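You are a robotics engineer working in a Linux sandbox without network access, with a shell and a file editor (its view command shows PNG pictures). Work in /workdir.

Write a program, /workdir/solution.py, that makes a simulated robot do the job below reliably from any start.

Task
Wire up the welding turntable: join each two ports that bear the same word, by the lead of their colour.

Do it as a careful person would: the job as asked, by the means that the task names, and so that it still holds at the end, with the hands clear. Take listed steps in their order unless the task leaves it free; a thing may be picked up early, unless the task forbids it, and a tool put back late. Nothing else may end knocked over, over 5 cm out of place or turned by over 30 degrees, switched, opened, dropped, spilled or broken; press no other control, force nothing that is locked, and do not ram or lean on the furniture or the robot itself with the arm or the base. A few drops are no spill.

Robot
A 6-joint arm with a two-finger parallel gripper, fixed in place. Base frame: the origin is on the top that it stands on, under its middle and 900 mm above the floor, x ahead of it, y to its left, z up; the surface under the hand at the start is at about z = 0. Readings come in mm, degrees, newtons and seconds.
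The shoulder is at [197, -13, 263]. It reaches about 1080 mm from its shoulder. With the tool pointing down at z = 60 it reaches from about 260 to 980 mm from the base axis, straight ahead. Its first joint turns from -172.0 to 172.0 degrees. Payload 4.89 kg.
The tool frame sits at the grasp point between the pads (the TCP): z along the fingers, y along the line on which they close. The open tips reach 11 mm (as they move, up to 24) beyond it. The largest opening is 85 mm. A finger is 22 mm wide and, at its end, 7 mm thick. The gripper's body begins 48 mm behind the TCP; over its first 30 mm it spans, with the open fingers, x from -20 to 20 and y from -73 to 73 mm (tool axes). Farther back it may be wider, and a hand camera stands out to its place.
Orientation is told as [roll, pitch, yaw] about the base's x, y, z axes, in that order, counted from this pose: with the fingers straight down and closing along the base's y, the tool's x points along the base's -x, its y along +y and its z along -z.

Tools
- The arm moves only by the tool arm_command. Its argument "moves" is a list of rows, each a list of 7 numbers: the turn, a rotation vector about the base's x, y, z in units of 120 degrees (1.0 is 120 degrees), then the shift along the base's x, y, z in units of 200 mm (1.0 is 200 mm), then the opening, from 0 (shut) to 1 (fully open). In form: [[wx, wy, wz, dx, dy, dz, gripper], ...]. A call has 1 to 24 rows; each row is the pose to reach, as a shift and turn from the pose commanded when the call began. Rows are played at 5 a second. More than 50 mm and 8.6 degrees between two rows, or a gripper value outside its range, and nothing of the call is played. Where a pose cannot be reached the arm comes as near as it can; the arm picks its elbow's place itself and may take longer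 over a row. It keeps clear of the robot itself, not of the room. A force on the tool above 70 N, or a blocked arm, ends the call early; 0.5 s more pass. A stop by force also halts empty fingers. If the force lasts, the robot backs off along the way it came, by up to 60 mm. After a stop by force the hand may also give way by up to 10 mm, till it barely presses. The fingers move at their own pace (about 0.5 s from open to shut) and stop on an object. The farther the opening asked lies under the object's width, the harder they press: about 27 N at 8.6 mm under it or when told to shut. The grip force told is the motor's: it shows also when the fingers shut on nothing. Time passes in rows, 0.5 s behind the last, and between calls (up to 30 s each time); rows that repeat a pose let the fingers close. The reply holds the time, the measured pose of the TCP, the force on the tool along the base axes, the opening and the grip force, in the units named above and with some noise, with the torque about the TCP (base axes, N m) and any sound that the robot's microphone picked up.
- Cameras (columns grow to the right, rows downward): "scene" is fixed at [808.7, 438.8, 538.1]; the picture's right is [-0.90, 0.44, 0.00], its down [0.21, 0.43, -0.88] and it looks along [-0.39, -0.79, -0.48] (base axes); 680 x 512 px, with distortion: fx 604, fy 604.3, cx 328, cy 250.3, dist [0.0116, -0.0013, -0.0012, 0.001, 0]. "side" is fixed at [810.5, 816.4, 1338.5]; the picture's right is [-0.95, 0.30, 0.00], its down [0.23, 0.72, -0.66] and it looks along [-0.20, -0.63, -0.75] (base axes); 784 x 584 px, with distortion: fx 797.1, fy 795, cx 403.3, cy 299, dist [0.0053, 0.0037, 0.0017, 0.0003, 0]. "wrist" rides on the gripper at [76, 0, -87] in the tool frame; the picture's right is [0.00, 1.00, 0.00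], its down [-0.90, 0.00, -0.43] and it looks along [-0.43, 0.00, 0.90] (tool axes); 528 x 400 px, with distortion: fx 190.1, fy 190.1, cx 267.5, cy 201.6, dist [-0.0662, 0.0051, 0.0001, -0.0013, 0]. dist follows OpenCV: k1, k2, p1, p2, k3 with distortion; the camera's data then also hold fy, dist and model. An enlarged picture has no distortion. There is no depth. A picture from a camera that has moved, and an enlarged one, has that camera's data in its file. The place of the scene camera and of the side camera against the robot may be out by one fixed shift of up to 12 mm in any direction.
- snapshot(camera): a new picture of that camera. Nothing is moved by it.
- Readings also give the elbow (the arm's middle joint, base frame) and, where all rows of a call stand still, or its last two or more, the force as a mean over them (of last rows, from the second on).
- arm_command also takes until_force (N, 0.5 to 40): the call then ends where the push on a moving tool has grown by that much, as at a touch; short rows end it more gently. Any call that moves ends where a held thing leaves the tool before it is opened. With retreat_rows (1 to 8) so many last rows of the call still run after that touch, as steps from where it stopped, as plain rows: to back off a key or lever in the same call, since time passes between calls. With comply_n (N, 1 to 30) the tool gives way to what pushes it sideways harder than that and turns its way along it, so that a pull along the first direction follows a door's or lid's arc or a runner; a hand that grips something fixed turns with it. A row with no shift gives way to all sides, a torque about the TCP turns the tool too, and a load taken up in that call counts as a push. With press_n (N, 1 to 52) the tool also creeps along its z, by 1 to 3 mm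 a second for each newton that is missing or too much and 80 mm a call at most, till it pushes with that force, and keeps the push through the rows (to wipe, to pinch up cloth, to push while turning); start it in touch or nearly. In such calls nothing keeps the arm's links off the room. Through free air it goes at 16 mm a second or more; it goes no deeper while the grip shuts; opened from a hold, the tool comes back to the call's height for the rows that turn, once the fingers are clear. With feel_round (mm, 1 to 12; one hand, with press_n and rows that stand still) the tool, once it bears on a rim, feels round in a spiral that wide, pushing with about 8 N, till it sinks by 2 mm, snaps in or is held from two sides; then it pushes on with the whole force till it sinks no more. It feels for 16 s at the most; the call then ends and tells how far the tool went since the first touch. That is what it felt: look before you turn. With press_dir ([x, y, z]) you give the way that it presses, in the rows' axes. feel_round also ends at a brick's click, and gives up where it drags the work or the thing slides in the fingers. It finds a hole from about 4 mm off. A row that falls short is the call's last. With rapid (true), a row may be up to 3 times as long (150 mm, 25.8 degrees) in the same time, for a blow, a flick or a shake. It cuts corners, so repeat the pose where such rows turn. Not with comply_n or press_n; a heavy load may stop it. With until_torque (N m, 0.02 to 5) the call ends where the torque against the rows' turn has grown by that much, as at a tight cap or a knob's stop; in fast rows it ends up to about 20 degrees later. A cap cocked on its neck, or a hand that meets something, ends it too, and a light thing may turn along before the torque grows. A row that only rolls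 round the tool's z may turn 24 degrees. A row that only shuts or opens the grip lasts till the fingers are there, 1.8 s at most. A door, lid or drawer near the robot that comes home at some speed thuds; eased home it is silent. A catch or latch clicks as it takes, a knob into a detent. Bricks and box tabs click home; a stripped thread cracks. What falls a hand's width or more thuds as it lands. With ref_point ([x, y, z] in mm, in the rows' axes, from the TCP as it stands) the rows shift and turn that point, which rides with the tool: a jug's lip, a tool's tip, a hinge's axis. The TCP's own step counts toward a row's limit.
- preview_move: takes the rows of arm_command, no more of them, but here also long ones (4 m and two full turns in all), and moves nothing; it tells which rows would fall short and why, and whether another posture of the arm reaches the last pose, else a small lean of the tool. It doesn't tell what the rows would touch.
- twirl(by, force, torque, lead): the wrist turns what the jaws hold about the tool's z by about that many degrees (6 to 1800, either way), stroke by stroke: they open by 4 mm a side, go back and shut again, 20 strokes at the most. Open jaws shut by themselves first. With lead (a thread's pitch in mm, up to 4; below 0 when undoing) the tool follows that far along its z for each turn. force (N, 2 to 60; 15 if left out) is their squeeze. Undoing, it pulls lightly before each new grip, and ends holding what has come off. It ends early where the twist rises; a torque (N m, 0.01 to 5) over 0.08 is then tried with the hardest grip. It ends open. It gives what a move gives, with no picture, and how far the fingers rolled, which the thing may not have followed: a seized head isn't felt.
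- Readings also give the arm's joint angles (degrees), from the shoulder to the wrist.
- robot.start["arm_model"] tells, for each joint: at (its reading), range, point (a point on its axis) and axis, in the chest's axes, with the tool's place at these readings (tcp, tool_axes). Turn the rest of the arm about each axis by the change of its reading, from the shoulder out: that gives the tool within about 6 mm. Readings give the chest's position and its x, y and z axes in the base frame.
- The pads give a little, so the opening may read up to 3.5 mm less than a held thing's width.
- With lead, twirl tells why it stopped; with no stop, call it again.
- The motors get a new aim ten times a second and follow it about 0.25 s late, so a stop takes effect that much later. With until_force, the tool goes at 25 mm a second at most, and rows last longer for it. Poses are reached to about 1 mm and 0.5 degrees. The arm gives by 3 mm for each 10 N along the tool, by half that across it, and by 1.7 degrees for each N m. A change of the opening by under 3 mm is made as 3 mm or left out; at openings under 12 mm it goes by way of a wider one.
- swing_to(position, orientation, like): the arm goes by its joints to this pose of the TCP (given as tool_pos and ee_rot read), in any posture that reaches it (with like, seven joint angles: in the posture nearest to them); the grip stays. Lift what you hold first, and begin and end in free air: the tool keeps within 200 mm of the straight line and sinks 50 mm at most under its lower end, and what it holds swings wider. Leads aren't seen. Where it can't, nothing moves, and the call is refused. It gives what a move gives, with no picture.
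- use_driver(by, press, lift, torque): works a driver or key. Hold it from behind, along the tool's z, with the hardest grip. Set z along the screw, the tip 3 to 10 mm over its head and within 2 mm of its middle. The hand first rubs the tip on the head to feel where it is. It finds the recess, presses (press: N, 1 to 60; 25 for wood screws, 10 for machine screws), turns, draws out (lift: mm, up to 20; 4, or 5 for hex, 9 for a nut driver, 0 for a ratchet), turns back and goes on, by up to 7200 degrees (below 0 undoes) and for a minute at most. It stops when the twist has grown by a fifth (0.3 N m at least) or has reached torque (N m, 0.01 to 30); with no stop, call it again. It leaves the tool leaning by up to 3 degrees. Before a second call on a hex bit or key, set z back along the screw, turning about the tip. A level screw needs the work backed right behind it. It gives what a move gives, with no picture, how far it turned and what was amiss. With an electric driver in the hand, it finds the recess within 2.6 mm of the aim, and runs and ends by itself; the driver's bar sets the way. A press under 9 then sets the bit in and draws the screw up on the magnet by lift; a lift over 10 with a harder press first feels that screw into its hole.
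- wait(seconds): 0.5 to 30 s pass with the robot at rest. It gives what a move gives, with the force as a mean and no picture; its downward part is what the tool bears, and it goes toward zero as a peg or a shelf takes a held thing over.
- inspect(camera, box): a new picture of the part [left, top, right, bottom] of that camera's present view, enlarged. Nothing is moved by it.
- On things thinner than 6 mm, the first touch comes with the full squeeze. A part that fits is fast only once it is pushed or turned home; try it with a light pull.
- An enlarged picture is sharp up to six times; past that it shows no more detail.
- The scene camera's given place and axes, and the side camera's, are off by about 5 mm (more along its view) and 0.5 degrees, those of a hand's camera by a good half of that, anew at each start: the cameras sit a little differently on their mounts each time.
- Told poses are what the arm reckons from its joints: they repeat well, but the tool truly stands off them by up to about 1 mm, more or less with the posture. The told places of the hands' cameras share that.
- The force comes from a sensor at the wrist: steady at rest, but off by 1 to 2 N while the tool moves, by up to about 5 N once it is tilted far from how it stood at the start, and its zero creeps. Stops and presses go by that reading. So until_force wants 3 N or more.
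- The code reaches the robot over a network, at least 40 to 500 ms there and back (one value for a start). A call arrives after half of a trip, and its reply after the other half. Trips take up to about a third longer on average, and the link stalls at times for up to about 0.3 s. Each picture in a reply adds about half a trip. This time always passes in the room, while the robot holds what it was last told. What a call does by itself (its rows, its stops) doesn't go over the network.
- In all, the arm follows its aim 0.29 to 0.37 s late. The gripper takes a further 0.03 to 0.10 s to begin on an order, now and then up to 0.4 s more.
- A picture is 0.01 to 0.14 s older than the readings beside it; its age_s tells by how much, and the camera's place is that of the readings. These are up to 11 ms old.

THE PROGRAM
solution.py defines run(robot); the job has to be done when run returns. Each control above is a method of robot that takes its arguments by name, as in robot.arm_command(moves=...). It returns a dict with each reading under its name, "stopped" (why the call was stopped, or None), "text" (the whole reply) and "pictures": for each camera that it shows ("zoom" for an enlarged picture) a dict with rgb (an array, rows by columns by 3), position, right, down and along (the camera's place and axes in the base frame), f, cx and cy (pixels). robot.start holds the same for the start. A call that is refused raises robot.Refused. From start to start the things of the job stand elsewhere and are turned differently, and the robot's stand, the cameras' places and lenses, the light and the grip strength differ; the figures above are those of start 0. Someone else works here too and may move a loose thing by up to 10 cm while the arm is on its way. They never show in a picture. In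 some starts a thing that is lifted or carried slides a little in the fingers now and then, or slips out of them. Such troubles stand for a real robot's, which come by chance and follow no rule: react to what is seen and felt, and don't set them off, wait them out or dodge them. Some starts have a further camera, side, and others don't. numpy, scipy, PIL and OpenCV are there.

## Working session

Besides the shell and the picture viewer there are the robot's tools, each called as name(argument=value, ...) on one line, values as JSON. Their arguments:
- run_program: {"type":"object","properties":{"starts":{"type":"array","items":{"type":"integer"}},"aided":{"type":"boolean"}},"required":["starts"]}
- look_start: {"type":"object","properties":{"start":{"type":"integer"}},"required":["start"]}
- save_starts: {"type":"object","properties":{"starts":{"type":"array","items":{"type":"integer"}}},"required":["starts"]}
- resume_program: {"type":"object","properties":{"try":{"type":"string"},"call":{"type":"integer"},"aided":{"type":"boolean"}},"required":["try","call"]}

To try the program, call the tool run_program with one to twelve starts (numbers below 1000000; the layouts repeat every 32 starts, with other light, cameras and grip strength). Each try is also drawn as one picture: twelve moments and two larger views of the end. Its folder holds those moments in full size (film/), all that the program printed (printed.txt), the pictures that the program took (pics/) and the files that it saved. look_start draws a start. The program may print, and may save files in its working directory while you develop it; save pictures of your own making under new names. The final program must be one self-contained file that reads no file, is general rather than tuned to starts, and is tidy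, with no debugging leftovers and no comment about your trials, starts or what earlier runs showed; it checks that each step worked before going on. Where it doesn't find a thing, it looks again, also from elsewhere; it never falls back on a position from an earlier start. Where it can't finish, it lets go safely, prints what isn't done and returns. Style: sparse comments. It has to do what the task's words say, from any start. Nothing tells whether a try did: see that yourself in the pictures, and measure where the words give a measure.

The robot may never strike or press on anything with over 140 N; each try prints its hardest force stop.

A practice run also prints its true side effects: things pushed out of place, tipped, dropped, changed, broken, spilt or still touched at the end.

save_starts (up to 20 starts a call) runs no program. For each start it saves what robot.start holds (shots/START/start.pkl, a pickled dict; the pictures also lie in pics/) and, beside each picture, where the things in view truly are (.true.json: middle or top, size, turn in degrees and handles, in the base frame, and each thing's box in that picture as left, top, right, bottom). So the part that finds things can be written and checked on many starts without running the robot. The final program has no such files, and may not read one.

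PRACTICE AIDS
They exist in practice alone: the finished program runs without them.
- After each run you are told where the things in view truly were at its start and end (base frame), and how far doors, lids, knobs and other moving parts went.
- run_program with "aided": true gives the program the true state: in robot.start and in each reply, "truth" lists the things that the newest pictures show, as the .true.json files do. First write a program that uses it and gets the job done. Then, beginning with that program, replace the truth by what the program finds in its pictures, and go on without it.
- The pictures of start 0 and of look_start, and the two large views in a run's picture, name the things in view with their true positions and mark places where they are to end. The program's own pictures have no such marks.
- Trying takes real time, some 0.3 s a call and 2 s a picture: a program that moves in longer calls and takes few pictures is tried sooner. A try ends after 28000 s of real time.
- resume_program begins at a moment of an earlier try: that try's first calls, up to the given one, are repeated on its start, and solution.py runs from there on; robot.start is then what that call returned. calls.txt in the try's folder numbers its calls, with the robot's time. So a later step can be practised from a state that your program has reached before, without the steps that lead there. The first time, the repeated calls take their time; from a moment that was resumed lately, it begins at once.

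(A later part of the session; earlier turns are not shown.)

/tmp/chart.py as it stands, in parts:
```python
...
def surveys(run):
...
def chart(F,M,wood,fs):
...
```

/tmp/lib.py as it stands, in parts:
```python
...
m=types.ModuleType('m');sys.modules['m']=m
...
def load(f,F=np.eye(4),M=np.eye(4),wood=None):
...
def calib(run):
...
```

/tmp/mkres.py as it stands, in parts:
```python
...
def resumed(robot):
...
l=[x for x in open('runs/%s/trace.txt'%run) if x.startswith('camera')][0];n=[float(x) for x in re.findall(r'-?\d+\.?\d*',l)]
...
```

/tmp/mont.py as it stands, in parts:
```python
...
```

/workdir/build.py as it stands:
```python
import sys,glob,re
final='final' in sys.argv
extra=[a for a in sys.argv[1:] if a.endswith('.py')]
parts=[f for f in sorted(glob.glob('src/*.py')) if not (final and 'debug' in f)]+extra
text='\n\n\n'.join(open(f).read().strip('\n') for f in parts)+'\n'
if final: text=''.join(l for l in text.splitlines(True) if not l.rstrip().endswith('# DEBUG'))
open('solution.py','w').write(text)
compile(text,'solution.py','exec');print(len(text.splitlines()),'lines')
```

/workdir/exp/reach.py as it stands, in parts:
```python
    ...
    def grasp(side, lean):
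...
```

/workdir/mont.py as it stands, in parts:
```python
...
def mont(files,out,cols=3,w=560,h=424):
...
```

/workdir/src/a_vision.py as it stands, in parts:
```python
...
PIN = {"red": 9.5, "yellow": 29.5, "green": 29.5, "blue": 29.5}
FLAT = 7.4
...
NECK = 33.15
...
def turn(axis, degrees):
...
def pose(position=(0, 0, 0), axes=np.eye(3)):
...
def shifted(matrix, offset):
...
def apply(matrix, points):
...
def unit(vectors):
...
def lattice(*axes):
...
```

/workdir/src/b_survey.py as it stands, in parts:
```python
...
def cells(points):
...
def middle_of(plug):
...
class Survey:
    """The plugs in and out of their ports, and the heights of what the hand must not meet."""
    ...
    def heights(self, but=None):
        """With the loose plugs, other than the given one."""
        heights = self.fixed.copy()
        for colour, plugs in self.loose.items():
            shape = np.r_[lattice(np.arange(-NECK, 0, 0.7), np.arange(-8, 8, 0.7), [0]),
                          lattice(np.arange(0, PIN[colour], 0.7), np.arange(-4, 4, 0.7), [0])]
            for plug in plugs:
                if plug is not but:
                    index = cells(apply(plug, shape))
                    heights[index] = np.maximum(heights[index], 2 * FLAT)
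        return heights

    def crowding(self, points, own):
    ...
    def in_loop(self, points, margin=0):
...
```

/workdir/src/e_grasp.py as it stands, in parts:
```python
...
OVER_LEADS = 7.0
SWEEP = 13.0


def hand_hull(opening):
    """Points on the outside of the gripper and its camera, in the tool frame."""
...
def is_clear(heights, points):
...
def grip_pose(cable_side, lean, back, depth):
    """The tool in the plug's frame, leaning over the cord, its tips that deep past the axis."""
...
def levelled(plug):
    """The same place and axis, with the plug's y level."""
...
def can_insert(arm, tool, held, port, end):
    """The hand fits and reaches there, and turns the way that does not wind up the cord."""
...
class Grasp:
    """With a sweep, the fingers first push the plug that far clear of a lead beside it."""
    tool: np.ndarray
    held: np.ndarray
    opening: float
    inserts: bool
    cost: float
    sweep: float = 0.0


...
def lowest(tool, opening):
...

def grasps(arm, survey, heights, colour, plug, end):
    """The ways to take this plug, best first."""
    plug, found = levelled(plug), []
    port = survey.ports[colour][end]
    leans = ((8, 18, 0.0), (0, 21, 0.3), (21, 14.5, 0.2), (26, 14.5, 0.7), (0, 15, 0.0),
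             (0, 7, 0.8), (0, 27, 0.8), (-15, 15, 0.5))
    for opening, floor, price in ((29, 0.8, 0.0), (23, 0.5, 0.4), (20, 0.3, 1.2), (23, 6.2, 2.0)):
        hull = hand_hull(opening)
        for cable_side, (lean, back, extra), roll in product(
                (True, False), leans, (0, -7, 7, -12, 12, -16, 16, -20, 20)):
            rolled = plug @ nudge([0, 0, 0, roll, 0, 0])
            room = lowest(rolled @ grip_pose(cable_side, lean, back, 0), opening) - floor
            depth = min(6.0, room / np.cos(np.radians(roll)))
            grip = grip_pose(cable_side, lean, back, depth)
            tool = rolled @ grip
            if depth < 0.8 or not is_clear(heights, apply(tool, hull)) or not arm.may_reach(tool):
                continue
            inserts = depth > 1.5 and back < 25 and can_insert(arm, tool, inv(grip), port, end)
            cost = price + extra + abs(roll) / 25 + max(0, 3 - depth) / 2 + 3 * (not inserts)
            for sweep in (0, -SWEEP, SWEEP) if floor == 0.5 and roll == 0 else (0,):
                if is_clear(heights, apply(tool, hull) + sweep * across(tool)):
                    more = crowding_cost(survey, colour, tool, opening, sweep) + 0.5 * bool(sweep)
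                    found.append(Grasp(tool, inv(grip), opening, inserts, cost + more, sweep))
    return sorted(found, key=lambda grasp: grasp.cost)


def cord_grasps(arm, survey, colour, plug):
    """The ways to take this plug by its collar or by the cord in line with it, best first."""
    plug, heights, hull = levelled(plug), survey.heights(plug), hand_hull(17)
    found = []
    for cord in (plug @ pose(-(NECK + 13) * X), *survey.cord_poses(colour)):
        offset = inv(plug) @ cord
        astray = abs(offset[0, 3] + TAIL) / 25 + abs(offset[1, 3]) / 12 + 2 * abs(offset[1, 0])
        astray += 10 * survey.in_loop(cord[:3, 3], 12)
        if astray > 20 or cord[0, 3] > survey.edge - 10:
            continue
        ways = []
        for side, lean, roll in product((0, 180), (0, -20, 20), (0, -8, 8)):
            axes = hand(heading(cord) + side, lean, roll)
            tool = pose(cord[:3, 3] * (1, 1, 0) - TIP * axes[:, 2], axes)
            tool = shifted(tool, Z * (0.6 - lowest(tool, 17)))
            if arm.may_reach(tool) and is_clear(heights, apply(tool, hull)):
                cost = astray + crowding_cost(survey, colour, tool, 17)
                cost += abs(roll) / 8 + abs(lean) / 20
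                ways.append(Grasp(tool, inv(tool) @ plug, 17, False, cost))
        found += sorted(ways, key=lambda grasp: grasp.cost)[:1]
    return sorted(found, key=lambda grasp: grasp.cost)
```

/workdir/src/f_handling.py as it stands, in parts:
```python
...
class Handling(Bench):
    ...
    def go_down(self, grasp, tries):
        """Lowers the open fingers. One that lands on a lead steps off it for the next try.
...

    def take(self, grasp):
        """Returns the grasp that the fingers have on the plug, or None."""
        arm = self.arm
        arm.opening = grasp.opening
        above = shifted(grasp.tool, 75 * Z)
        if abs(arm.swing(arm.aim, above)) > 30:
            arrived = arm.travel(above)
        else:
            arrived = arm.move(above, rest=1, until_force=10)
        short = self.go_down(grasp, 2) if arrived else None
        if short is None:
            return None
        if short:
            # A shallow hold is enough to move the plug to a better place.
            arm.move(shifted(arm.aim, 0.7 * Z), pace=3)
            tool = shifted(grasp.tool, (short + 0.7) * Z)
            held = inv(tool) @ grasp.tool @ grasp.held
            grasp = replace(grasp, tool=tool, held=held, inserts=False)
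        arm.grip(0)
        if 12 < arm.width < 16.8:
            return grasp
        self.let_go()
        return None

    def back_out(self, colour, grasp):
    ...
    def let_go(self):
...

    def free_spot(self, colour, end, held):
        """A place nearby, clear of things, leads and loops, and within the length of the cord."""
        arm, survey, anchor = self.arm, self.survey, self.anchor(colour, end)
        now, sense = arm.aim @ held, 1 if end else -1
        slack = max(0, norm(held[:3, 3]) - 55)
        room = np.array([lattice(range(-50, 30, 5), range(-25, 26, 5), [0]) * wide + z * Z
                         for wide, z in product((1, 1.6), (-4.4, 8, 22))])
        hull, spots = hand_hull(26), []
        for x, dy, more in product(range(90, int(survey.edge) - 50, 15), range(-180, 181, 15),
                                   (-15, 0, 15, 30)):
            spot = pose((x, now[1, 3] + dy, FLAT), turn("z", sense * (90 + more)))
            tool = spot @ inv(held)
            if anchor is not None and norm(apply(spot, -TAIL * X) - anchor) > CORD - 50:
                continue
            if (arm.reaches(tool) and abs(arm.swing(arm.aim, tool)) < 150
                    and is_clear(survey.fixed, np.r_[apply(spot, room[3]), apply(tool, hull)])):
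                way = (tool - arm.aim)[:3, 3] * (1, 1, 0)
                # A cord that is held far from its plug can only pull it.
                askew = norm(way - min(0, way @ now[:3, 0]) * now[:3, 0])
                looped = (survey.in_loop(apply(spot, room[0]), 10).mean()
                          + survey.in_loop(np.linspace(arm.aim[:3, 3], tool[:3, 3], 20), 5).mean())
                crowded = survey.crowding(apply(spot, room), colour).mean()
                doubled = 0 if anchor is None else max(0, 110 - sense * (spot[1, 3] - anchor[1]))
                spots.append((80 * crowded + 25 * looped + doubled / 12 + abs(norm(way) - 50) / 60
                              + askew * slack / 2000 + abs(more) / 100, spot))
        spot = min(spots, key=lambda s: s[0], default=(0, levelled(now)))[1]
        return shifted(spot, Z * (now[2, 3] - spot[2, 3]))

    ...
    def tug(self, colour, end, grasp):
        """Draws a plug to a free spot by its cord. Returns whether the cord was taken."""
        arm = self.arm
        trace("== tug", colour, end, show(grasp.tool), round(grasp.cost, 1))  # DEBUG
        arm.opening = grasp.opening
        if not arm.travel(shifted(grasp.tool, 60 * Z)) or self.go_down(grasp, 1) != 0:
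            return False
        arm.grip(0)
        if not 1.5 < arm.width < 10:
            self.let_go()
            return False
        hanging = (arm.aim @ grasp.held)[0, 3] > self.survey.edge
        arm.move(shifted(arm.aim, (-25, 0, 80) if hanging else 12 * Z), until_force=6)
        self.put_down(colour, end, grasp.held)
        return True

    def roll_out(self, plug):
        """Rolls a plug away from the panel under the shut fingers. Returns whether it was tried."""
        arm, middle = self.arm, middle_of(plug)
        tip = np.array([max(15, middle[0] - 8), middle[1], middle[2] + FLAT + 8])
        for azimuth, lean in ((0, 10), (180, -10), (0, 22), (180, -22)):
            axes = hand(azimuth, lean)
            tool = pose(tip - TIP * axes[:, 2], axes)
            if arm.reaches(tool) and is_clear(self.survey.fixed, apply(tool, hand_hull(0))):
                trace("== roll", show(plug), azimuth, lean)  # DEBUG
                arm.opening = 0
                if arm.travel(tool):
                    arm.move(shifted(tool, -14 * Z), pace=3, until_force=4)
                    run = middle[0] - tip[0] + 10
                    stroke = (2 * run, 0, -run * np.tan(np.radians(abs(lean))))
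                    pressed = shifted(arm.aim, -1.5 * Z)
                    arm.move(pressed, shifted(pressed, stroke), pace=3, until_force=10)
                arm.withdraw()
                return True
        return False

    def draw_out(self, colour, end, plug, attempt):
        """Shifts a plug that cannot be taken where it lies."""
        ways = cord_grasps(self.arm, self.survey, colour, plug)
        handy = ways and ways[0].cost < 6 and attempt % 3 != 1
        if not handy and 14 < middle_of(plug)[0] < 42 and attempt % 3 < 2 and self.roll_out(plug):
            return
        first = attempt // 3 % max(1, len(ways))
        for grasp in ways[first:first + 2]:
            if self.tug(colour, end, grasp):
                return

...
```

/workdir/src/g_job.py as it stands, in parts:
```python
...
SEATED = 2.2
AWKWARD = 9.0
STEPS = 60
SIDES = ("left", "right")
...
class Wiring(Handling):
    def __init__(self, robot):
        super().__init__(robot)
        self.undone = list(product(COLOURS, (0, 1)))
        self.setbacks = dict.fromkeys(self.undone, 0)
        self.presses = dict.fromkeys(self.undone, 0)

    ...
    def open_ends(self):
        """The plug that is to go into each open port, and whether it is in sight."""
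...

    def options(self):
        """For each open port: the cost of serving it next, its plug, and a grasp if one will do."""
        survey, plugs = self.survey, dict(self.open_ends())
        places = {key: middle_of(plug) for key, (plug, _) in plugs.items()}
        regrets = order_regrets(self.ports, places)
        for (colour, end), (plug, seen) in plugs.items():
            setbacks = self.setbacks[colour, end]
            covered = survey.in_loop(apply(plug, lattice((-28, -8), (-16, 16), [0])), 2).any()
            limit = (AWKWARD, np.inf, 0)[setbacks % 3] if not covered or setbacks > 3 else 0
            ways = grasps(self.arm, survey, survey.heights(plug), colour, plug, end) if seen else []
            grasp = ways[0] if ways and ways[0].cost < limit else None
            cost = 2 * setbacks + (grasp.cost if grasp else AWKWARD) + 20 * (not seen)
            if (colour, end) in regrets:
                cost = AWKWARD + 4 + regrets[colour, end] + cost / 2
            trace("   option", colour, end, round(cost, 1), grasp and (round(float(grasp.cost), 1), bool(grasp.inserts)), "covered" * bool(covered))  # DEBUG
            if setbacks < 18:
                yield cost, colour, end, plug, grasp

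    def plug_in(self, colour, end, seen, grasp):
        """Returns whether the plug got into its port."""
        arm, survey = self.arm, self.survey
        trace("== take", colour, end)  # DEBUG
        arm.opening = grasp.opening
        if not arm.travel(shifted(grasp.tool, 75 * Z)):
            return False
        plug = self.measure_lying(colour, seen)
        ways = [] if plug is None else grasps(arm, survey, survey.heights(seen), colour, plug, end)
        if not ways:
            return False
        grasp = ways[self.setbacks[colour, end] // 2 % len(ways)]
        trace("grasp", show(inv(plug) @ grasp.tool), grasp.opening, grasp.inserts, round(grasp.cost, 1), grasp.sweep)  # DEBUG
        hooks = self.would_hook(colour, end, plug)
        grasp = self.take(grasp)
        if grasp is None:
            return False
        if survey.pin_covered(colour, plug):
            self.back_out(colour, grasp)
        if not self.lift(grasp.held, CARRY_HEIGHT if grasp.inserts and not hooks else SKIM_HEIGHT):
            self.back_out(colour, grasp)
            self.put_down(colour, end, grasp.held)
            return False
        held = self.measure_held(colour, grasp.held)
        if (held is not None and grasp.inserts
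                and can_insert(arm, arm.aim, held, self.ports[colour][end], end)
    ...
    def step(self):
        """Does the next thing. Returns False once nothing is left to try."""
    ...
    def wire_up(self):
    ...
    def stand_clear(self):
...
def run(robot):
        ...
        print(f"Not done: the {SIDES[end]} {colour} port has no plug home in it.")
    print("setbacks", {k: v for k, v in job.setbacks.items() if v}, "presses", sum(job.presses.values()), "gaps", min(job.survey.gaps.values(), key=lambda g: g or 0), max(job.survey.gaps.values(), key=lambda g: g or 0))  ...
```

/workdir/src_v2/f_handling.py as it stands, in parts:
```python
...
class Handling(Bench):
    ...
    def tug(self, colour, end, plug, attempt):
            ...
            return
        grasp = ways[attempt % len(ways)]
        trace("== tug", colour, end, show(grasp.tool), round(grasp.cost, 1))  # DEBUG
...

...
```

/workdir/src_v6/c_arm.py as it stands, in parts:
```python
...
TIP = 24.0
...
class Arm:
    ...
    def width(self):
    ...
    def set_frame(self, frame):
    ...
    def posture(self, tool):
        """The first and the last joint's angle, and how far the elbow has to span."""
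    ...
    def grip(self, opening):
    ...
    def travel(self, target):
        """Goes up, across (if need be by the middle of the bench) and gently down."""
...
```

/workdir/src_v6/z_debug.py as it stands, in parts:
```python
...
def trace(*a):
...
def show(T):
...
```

```bash
cd /workdir && python3 - <<'E'
def sub(f,a,b):
    p='src/'+f;s=open(p).read();assert s.count(a)==1,(f,a,s.count(a));open(p,'w').write(s.replace(a,b))
sub('b_survey.py','''        for colour, plugs in self.loose.items():
            shape = np.r_[lattice(np.arange(-NECK, 0, 0.7), np.arange(-8, 8, 0.7), [0]),
                          lattice(np.arange(0, PIN[colour], 0.7), np.arange(-4, 4, 0.7), [0])]
            for plug in plugs:
                if plug is not but:
                    index = cells(apply(plug, shape))
                    heights[index] = np.maximum(heights[index], 2 * FLAT)
        return heights
''','''        for colour, plugs in self.loose.items():
            body = lattice(np.arange(-NECK, 0, 0.7), np.arange(-8, 8, 0.7), [FLAT])
            pin = lattice(np.arange(0, PIN[colour], 0.7), np.linspace(-2.4, 2.4, 8), [3.8])
            for plug in plugs:
                if plug is not but:
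                    points = apply(plug, np.r_[body, pin])
                    np.maximum.at(heights, cells(points), points[:, 2])
        return heights
''')
sub('e_grasp.py','''SWEEP = 13.0
''','''SWEEP = 13.0
BODY_WIDTHS, PIN_WIDTHS, CORD_WIDTHS = (12, 16.8), (5, 10), (1.5, 10)
''')
sub('e_grasp.py','''    opening: float
    inserts: bool
''','''    opening: float
    widths: tuple
    inserts: bool
''')
sub('e_grasp.py','''def grasps(arm, survey, heights, colour, plug, end):
    """The ways to take this plug, best first."""
    plug, found = levelled(plug), []
    port = survey.ports[colour][end]
    leans = ((8, 18, 0.0), (0, 21, 0.3), (21, 14.5, 0.2), (26, 14.5, 0.7), (0, 15, 0.0),
             (0, 7, 0.8), (0, 27, 0.8), (-15, 15, 0.5))
    for opening, floor, price in ((29, 0.8, 0.0), (23, 0.5, 0.4), (20, 0.3, 1.2), (23, 6.2, 2.0)):
        hull = hand_hull(opening)
        for cable_side, (lean, back, extra), roll in product(
                (True, False), leans, (0, -7, 7, -12, 12, -16, 16, -20, 20)):
''','''def grasp_styles(colour):
    """Opening, the tips' least height and a price, with holds: lean, place and a price."""
    body = ((8, 18, 0.0), (0, 21, 0.3), (21, 14.5, 0.2), (26, 14.5, 0.7), (0, 15, 0.0),
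            (0, 7, 0.8), (0, 27, 0.8), (-15, 15, 0.5))
    pin = ((0, -16, 0.0), (0, -24, 0.2), (0, -31, 0.6))
    styles = [(29, 0.8, 0.0, body), (23, 0.5, 0.4, body), (20, 0.3, 1.2, body), (23, 6.2, 2.0, body)]
    if PIN[colour] > 20:
        # Plugs that lie side by side leave room for a finger only between their pins.
        styles += [(15, 0.8, 3.2, pin), (15, 5.3, 3.3, pin), (10.5, 5.3, 3.8, pin)]
    return styles


def grasps(arm, survey, heights, colour, plug, end):
    """The ways to take this plug, best first."""
    plug, found = levelled(plug), []
    port = survey.ports[colour][end]
    for opening, floor, price, holds in grasp_styles(colour):
        hull = hand_hull(opening)
        for cable_side, (lean, back, extra), roll in product(
                (True, False), holds, (0, -7, 7, -12, 12, -16, 16, -20, 20)):
''')
sub('e_grasp.py','''            inserts = depth > 1.5 and back < 25 and can_insert(arm, tool, inv(grip), port, end)
''','''            widths = BODY_WIDTHS if back > 0 else PIN_WIDTHS
            inserts = depth > 1.5 and 0 < back < 25 and can_insert(arm, tool, inv(grip), port, end)
''')
sub('e_grasp.py','''found.append(Grasp(tool, inv(grip), opening, inserts, cost + more, sweep))''','''way = Grasp(tool, inv(grip), opening, widths, inserts, cost + more, sweep)
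                    found.append(way)''')
sub('e_grasp.py','''Grasp(tool, inv(tool) @ plug, 17, False, cost)''','''Grasp(tool, inv(tool) @ plug, 17, CORD_WIDTHS, False, cost)''')
sub('f_handling.py','''        arm.grip(0)
        if 12 < arm.width < 16.8:
            return grasp
        self.let_go()
        return None
''','''        return grasp if self.close_on(grasp) else None
''')
sub('f_handling.py','''    def take(self, grasp):
''','''    def close_on(self, grasp):
        """Shuts the fingers, and lets go again of what has the wrong width."""
        self.arm.grip(0)
        if grasp.widths[0] < self.arm.width < grasp.widths[1]:
            return True
        self.let_go()
        return False

    def take(self, grasp):
''')
sub('f_handling.py','''        if not arm.travel(shifted(grasp.tool, 60 * Z)) or self.go_down(grasp, 1) != 0:
            return False
        arm.grip(0)
        if not 1.5 < arm.width < 10:
            self.let_go()
            return False
''','''        arrived = arm.travel(shifted(grasp.tool, 60 * Z)) and self.go_down(grasp, 1) == 0
        if not arrived or not self.close_on(grasp):
            return False
''')
sub('f_handling.py','''    def free_spot(self, colour, end, held):
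''','''    def shove_risk(self, colour, plug, way):
        """A cord that is pushed can shove its other plug to the edge or into the clutter."""
        middles = [middle_of(other) for other in self.survey.loose[colour]]
        if len(middles) < 2:
            return 0
        other = max(middles, key=lambda middle: norm(middle - plug[:3, 3]))
        ahead = unit((other - self.arm.aim[:3, 3]) * (1, 1, 0))
        after, before = (max(0, abs(y) - 300) + 3 * max(0, x + 50 - self.survey.edge)
                         for x, y, _ in (other + max(0, way @ ahead) * ahead, other))
        return max(0, after - before)

    def free_spot(self, colour, end, held):
''')
sub('f_handling.py','''                spots.append((80 * crowded + 25 * looped + doubled / 12 + abs(norm(way) - 50) / 60
                              + askew * slack / 2000 + abs(more) / 100, spot))
''','''                shoved = self.shove_risk(colour, now, way)
                spots.append((80 * crowded + 25 * looped + doubled / 12 + abs(norm(way) - 50) / 60
                              + shoved / 10 + askew * slack / 2000 + abs(more) / 100, spot))
''')
sub('f_handling.py','''        arm, middle = self.arm, middle_of(plug)
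        tip = np''','''        arm, middle = self.arm, middle_of(plug)
        path = middle + lattice(range(8, 24, 2), range(-15, 16, 5), [0])
        if not 14 < middle[0] < 42 or (self.survey.heights(plug)[cells(path)] > 12).any():
            return False
        tip = np''')
sub('f_handling.py','''        if not handy and 14 < middle_of(plug)[0] < 42 and attempt % 3 < 2 and self.roll_out(plug):
            return
        first = attempt // 3 % max(1, len(ways))
''','''        if not handy and attempt % 3 < 2 and self.roll_out(plug):
            return
        first = attempt // 2 % max(1, len(ways))
''')
sub('g_job.py','''AWKWARD = 9.0
''','''EASY, AWKWARD = 5.0, 9.0
''')
sub('g_job.py','''        self.setbacks = dict.fromkeys(self.undone, 0)
''','''        self.setbacks = {key: [] for key in self.undone}
''')
sub('g_job.py','''    def options(self):
''','''    def tries_at(self, key, plug):
        """How many of the setbacks were met with the plug lying where it does now."""
        return sum(norm(middle_of(plug) - place) < 10 for place in self.setbacks[key])

    def options(self):
''')
sub('g_job.py','''            setbacks = self.setbacks[colour, end]
            covered = survey.in_loop(apply(plug, lattice((-28, -8), (-16, 16), [0])), 2).any()
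            limit = (AWKWARD, np.inf, 0)[setbacks % 3] if not covered or setbacks > 3 else 0
''','''            setbacks = len(self.setbacks[colour, end])
            covered = survey.in_loop(apply(plug, lattice((-28, -8), (-16, 16), [0])), 2).any()
            # The limit changes with each setback, so that grasps and tugs take turns.
            limits = (AWKWARD, np.inf, 0 if self.tries_at((colour, end), plug) else EASY)
            limit = limits[setbacks % 3] if not covered or setbacks > 3 else 0
''')
sub('g_job.py','''    def plug_in(self, colour, end, seen, grasp):''','''    def plug_in(self, colour, end, seen, grasp, attempt):''')
sub('g_job.py','''ways[self.setbacks[colour, end] // 2 % len(ways)]''','''ways[attempt % len(ways)]''')
sub('g_job.py','''        if grasp is None:
            self.draw_out(colour, end, plug, self.setbacks[colour, end])
        if grasp is None or not self.plug_in(colour, end, plug, grasp):
            self.setbacks[colour, end] += 1
''','''        setbacks = self.setbacks[colour, end]
        attempt = self.tries_at((colour, end), plug) + len(setbacks) // 6
        if grasp is None:
            self.draw_out(colour, end, plug, attempt)
        if grasp is None or not self.plug_in(colour, end, plug, grasp, attempt):
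            setbacks.append(middle_of(plug))
''')
sub('g_job.py','''{k: v for k, v in job.setbacks.items() if v}''','''{k[0][0] + str(k[1]): len(v) for k, v in job.setbacks.items() if v}''')
E
python3 build.py; cat > /tmp/opt.py <<'E'
# opt.py RUN:START:i,j  -> options the current code sees in those surveys
exec(open('/tmp/chart.py').read().split("if __name__")[0])
class R:
    Refused=Exception
for a in sys.argv[1:]:
    r,s,ks=a.split(':');run='runs/%s_start%s'%(r,s);F,M,wood,S=surveys(run);P=calib(run)[2]
    R.start=pickle.load(open('shots/%d/start.pkl'%(int(s)%32),'rb'));m.trace=lambda *a:None
    job=Wiring(R);job.arm.set_frame(F);job.ports=P
    for k in ks.split(','):
        job.survey=sv=Survey([load(f,F,M,wood) for f in S[int(k)]],P);t=time.time();out=[]
        for (c,e),(plug,seen) in job.open_ends():
            w=grasps(job.arm,sv,sv.heights(plug),c,plug,e);cg=cord_grasps(job.arm,sv,c,plug)
            if w and w[0].cost<1: continue
            out.append('%s%d %s tug%s'%(c[0],e,'%.1f/o%g/back%.0f/z%.1f'%(w[0].cost,w[0].opening,-apply(inv(plug)@w[0].tool,TIP*Z)[0],lowest(w[0].tool,w[0].opening)) if w else None,'%.1f'%cg[0].cost if cg else None))
        print(s,k,' | '.join(out),'(%.1fs)'%(time.time()-t))
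E
python3 /tmp/opt.py 028:1027:0,2,3,5,6,7,8,9,15,16,17
```

```text
1609 lines
1027 0 y0 None tug12.4 | g1 None tug6.1 (5.7s)
1027 2 y0 5.8/o20/back15/z0.3 tug10.9 | g1 None tug5.8 (6.2s)
1027 3 g1 14.3/o20/back27/z0.3 tug9.7 (6.8s)
1027 5 y0 6.7/o15/back-16/z0.8 tug6.8 | y1 6.5/o15/back-16/z0.8 tug8.8 | g0 6.8/o15/back-16/z5.3 tug11.6 | g1 7.6/o15/back-16/z0.8 tug8.0 (5.5s)
1027 6 y0 6.2/o15/back-16/z1.4 tug1.7 | y1 6.2/o15/back-16/z1.4 tug10.1 | g0 6.2/o15/back-16/z1.4 tug3.5 | g1 6.4/o15/back-24/z1.4 tug4.9 (6.2s)
1027 7 y0 6.4/o15/back-24/z1.4 tug4.4 | y1 6.2/o15/back-16/z1.4 tug10.7 | g0 6.4/o15/back-24/z1.4 tug11.9 | g1 6.2/o15/back-16/z1.4 tug4.7 (6.1s)
1027 8 y0 7.2/o10.5/back-16/z5.3 tug4.0 | y1 6.5/o15/back-16/z0.8 tug11.6 | g0 7.0/o15/back-24/z5.3 tug10.2 | g1 6.7/o15/back-16/z0.8 tug3.4 (5.6s)
1027 9 y0 6.7/o15/back-16/z0.8 tug5.4 | y1 6.5/o15/back-16/z0.8 tug11.4 | g0 6.8/o15/back-16/z5.3 tug10.5 | g1 6.7/o15/back-16/z0.8 tug3.3 (5.9s)
1027 15 y0 8.4/o15/back-31/z0.8 tug5.4 | y1 None tug14.4 | g0 None tug8.3 | g1 None tug1.9 (4.1s)
1027 16 y0 6.2/o15/back-16/z1.4 tug2.2 | y1 None tug3.3 | g0 6.2/o15/back-16/z1.4 tug10.9 | g1 None tug3.4 (4.1s)
1027 17 y0 6.2/o15/back-16/z1.4 tug3.2 | y1 None tug4.4 | g0 6.2/o15/back-16/z1.4 tug10.3 | g1 None tug6.1 (4.7s)
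```

```bash
cd /workdir && cat > /tmp/body_go.py <<'E'
def run(robot):
    job = resumed(robot)
    job.wire_up()
    job.stand_clear()
    print(job.undone, {k[0][0] + str(k[1]): len(v) for k, v in job.setbacks.items() if v})
E
cat > /tmp/at.py <<'E'
# at.py RUN_startN step... -> call number just before each step's first move
import sys,re
t=open('/workdir/runs/%s/trace.txt'%sys.argv[1]).read().split('\n== ')
calls=[(int(l.split()[0]),float(l.split()[1]),l.split()[3]) for l in open('/workdir/runs/%s/calls.txt'%sys.argv[1]) if l[0].isdigit()]
for k in map(int,sys.argv[2:]):
    last=float(re.findall(r'\n   t(\d+) ',t[k])[-1]);print(k,t[k+1].split('\n')[0][:40],[c for c in calls if c[1]<last+0.7][-1])
E
python3 /tmp/at.py 028_start1027 3 5 9 19 20 22; python3 /tmp/mkres.py 028_start1027 /tmp/body_go.py
```

```text
3 tug yellow 0 [109.5 -32.7  24.6] [180.   (78, 214.4, 'inspect')
5 roll [ 39.4 135.    7.4] [ 0.  0. 96.] 0 (101, 292.1, 'inspect')
9 tug green 0 [ 83.  -74.   24.6] [180.    (159, 466.9, 'inspect')
19 tug green 0 [135.2 154.8  24.6] [ 180.   (286, 827.8, 'inspect')
20 tug yellow 0 [136.7 105.7  24.6] [-180.  (301, 871.3, 'inspect')
22 tug green 0 [215.  265.9  26.5] [172.    (347, 979.4, 'inspect')
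1626 lines
```

resume_program(try="028_start1027", call=159)

```text
start 1027: the program ran to its end; ended at 1519 s after 442 calls; force stops 0; side effects: none; picture: runs/029_start1027/film.png
truly, at the start (base frame, mm): red lead middle [591.0, -163.0, 3.0]; red plug middle [719.0, -288.0, 7.0], turned -134.0 degrees; red plug middle [463.0, -38.0, 7.0], turned -134.0 degrees; yellow lead middle [415.0, -172.0, 3.0]; yellow plug middle [531.0, -318.0, 7.0], turned -136.0 degrees; yellow plug middle [296.0, -27.0, 7.0], turned -134.0 degrees; blue lead middle [614.0, -103.0, 3.0]; blue plug middle [738.0, -245.0, 7.0], turned -139.0 degrees; blue plug middle [489.0, 39.0, 7.0], turned -139.0 degrees; green lead middle [509.0, -253.0, 5.0]; green plug middle [661.0, -366.0, 7.0], turned -126.0 degrees; green plug middle [352.0, -150.0, 8.0], turned -127.0 degrees; hammer middle [198.0, -368.0, 16.0], turned -45.0 degrees
truly, at the end (base frame, mm): red lead middle [633.0, -301.0, 29.0]; red plug middle [630.0, -425.0, 40.0], turned 136.0 degrees; red plug middle [516.0, -312.0, 40.0], turned -45.0 degrees; yellow lead middle [584.0, -248.0, 25.0]; yellow plug middle [561.0, -371.0, 40.0], turned 135.0 degrees; yellow plug middle [475.0, -286.0, 40.0], turned 135.0 degrees; blue lead middle [450.0, -110.0, 28.0]; blue plug middle [407.0, -218.0, 40.0], turned 135.0 degrees; blue plug middle [349.0, -160.0, 40.0], turned -45.0 degrees; green lead middle [428.0, -111.0, 30.0]; green plug middle [441.0, -252.0, 40.0], turned -46.0 degrees; green plug middle [293.0, -103.0, 40.0], turned -46.0 degrees; vice jaw middle [333.0, 220.0, 70.0], slid to 0.0 (shut 0.0, open 80.0); vice screw bar middle [385.0, 272.0, 46.0], turned to -0.0 degrees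 (shut 0.0, open 200.0); right workbench drawer middle [372.0, -82.0, -122.0], slid to 0.0 (shut 0.0, open 415.0)
truly, parts that move: right workbench drawer slides from 0 (shut) to 415 (open) mm: 0 at the start, 0 to 0 on the way, 0 at the end; left workbench drawer slides from 0 (shut) to 415 (open) mm: 0 at the start, 0 to 0 on the way, 0 at the end; vice jaw slides from 0 (shut) to 80 (open) mm: 0 at the start, 0 to 0 on the way, 0 at the end; vice screw bar turns from 0 (shut) to 200 (open) degrees: -0 at the start, -0 to -0 on the way, -0 at the end
[] {'y0': 1, 'y1': 4, 'g0': 2, 'g1': 3}
```

```bash
cd /workdir && ./sb.sh 029 1027 | fold -w 220; grep '^grasp\|^== ' runs/029_start1027/trace.txt | cut -c1-90 | head -24; cat > /tmp/chart2.py <<'E'
# chart2.py CALIBRUN RUN i,j : surveys of a resumed run
exec(open('/tmp/chart.py').read().split("if __name__")[0])
c0=calib('runs/'+sys.argv[1]);calib=lambda run:c0
F,M,wood,S=surveys('runs/'+sys.argv[2]);ims=[]
for k in sys.argv[3].split(','):
    n='/tmp/c_%s.png'%k;cv2.imwrite(n,chart(F,M,wood,S[int(k)]));ims.append(n)
os.system('python3 mont.py 2 600 '+' '.join(ims))
E
ls runs/029_start1027/pics | head -3; python3 /tmp/chart2.py 028_start1027 029_start1027 0,1,2,3,4,5,6,7,8,9,10,11
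```

```text
# 1027 0:g1 @79,257/102 | 1:g1 @79,257/103 | 2:g0 @78,-132/-96 c7 put90,-207 | 3:y0 @98,-131/-90 c3 stop(111,-110,26) blk stop(98,-110,26) blk put135,-87 | 4:tug g1 @77,130 c6 put165,258 | 5:y0 @133,-26/-101 | 6:y1 @166,
164/81 c7 put90,134 stop(94,150,29) | 7:y1 @102,151/101 c3 stop(118,133,26) blk stop(131,135,26) blk put135,112 | 8:tug y1 @162,36 c7 stop(162,36,25) blk | 9:tug y1 @159,48 c8 stop(159,48,25) blk | 10:y1 @138,116/110 c8 
held?0.45 held?0.41 put90,53 stop(90,27,27) | 11:y1 @82,61/133 c2 back | 12:g1 @46,90/121 | 13:tug g0 @134,30 c5 put90,37 | 14:g0 @40,18/-122 | 15:r0 @171,-246/-108 | 16:r1 @194,53/81 | 17:b1 @246,204/86 | 18:b0 @229,-10
6/-73 round217
   seats r0:0.2/0/0.83 y0:0.0/0/0.80 r1:-0.0/0/0.71 y1:0.1/0/0.82 g0:-0.0/0/0.82 b0:-0.2/-0/0.82 b1:0.0/0/0.83 g1:-0.2/-0/0.83
== take green 1
== take green 1
== take green 0
grasp [16.   0.2 22.6] [-179.5    0.   180. ] 15 False 7.1 0
== take yellow 0
grasp [-21.3  -0.   18.4] [180.   8. 180.] 23 True 3.1 13.0
== tug green 1 [ 77.1 130.2  24.6] [180.    0.  101.4] 5.9
== take yellow 0
grasp [-21.3  -0.   18.4] [180.   8. 180.] 23 True 1.6 13.0
== take yellow 1
grasp [16.  -5.9 20.4] [164.   0. 180.] 15 False 6.9 0
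== take yellow 1
grasp [-21.3  -0.2  18.4] [-179.4   -8.    -0.1] 23 True 3.2 13.0
== tug yellow 1 [162.2  35.6  24.6] [180.    0.  107.6] 7.2
== tug yellow 1 [158.7  47.5  24.6] [-180.     0.   105.6] 7.8
== take yellow 1
grasp [-23.1   8.1  17.9] [154.1 -19.    9. ] 29 True 8.4 0
== take yellow 1
grasp [-21.3   0.   18.4] [-179.9    8.  -180. ] 23 True 2.5 -13.0
== take green 1
grasp [-23.1  -0.1  19.8] [179.8  21.  179.9] 29 True 0.4 0
== tug green 0 [134.1  30.1  24.6] [-180.     0.   104.3] 4.8
== take green 0
grasp [-23.1   0.6  19.8] [-178.2   21.  -179.4] 29 True 0.4 0
196_zoom.json
196_zoom.png
198_zoom.json
```

View /workdir/pics/m.jpg

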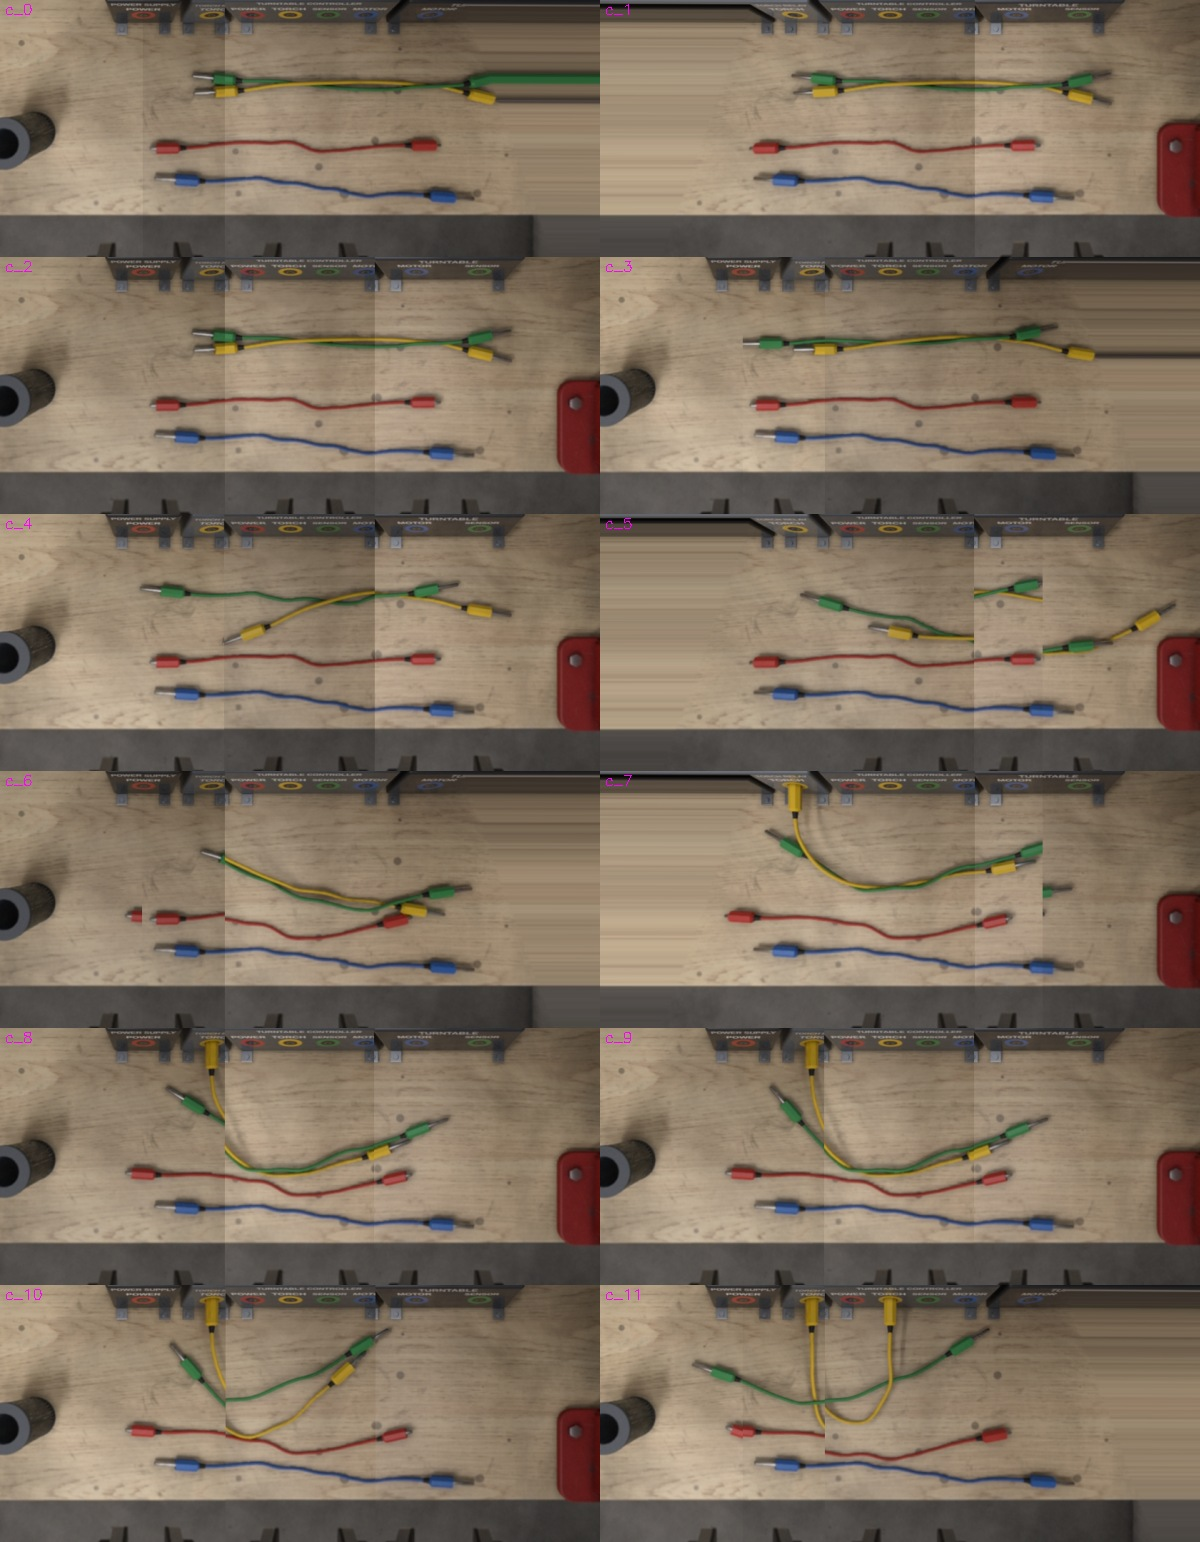

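```bash
cd /workdir && grep -v '^   t' runs/029_start1027/trace.txt | sed -n 1,22p | cut -c1-150; grep -A3 '^== take green 1' runs/029_start1027/trace.txt | head -8 | cut -c1-200; cat > /tmp/dbg.py <<'E'
exec(open('/tmp/chart.py').read().split("if __name__")[0])
class R: Refused=Exception
run='runs/028_start1027';F,M,wood,S=surveys(run);P=calib(run)[2]
R.start=pickle.load(open('shots/3/start.pkl','rb'));m.trace=lambda *a:None
job=Wiring(R);job.arm.set_frame(F);job.ports=P;arm=job.arm
sv=Survey([load(f,F,M,wood) for f in S[9]],P);seen=sv.loose['green'][1];print(show(seen),show(sv.loose['yellow'][1]))
H=sv.heights(seen)
for d in (0,1,2):
  plug=pose((79+d,257,7.4),turn('z',102))
  for cs in (True,False):
    for back in (-16,-24):
        t=plug@grip_pose(cs,0,back,2)
        print(d,cs,back,is_clear(H,apply(t,hand_hull(15))),is_clear(sv.fixed,apply(t,hand_hull(15))),np.round(arm.posture(t)))
E
python3 /tmp/dbg.py
```

```text
   loose red 1.44 [ 177. -197.] -88
   loose red 1.43 [173. 163.] 88
   loose yellow 1.46 [  98. -115.] -84
   loose yellow 1.46 [105. 243.] 72
   loose green 1.44 [  81. -117.] -92
   loose green 1.43 [ 82. 243.] 100
   loose blue 1.43 [ 222. -170.] -92
   loose blue 1.43 [245. 189.] 84
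   option red 0 42.6 (0.0, True) 
   option red 1 63.1 (0.0, True) 
   option yellow 0 20.6 (6.7, False) 
   option yellow 1 47.7 (6.2, False) 
   option green 0 19.0 (6.8, False) 
   option green 1 16.3 (6.7, False) 
   option blue 0 62.6 (0.0, True) 
   option blue 1 39.6 (0.0, True) 
== take green 1
   fits [0.66]
lying [ 79.1 256.9   7.2] [ -0.2   4.4 102.5] 0.66 guess [ 79.4 257.8   7.4] [  0.   0. 100.]
   loose red 1.46 [ 177. -197.] -88
   loose red 1.42 [173. 163.] 88
   loose yellow 1.46 [  98. -115.] -84
== take green 1
   t483 [ 80.8 274.3 175. ] az100 [12. -0.] err [ 0.  -0.3  0.1] F [-0.1  0.4  0.7] T [-0.08 -0.1   0.01] w 14.8 j7 11  
   t487 [ 80.8 274.3 102.3] az100 [12. -0.] err [0.2 0.2 0.4] F [0.4 1.2 0.8] T [-0.19 -0.01  0.03] w 14.8 j7 11 {'until_force': 10} 
   fits [0.66]
--
== take green 1
   t510 [ 80.8 274.3 175. ] az100 [12. -0.] err [0.1 0.1 0. ] F [ 0.4  0.8 -0.4] T [-0.12  0.04  0.  ] w 14.8 j7 11  
   t514 [ 80.8 274.3 102.3] az100 [12. -0.] err [-0.2 -0.5  0.7] F [0.2 0.8 1.1] T [-0.12 -0.06  0.  ] w 14.8 j7 11 {'until_force': 10} 
[ 79.4 257.8   7.4] [  0.   0. 100.] [107.6 258.6   7.4] [ 0.  0. 76.]
0 True -16 True True [-38. 175. 120.]
0 True -24 True True [-38. 175. 112.]
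0 False -16 True True [-38.  -5. 120.]
0 False -24 True True [-38.  -5. 112.]
1 True -16 True True [-37. 176. 121.]
1 True -24 True True [-37. 176. 113.]
1 False -16 True True [-37.  -4. 121.]
1 False -24 True True [-37.  -4. 113.]
2 True -16 True True [-37. 176. 122.]
2 True -24 True True [-37. 176. 114.]
2 False -16 True True [-37.  -4. 122.]
2 False -24 True True [-37.  -4. 114.]
```

```bash
cd /workdir && python3 build.py
```

```text
1609 lines
```

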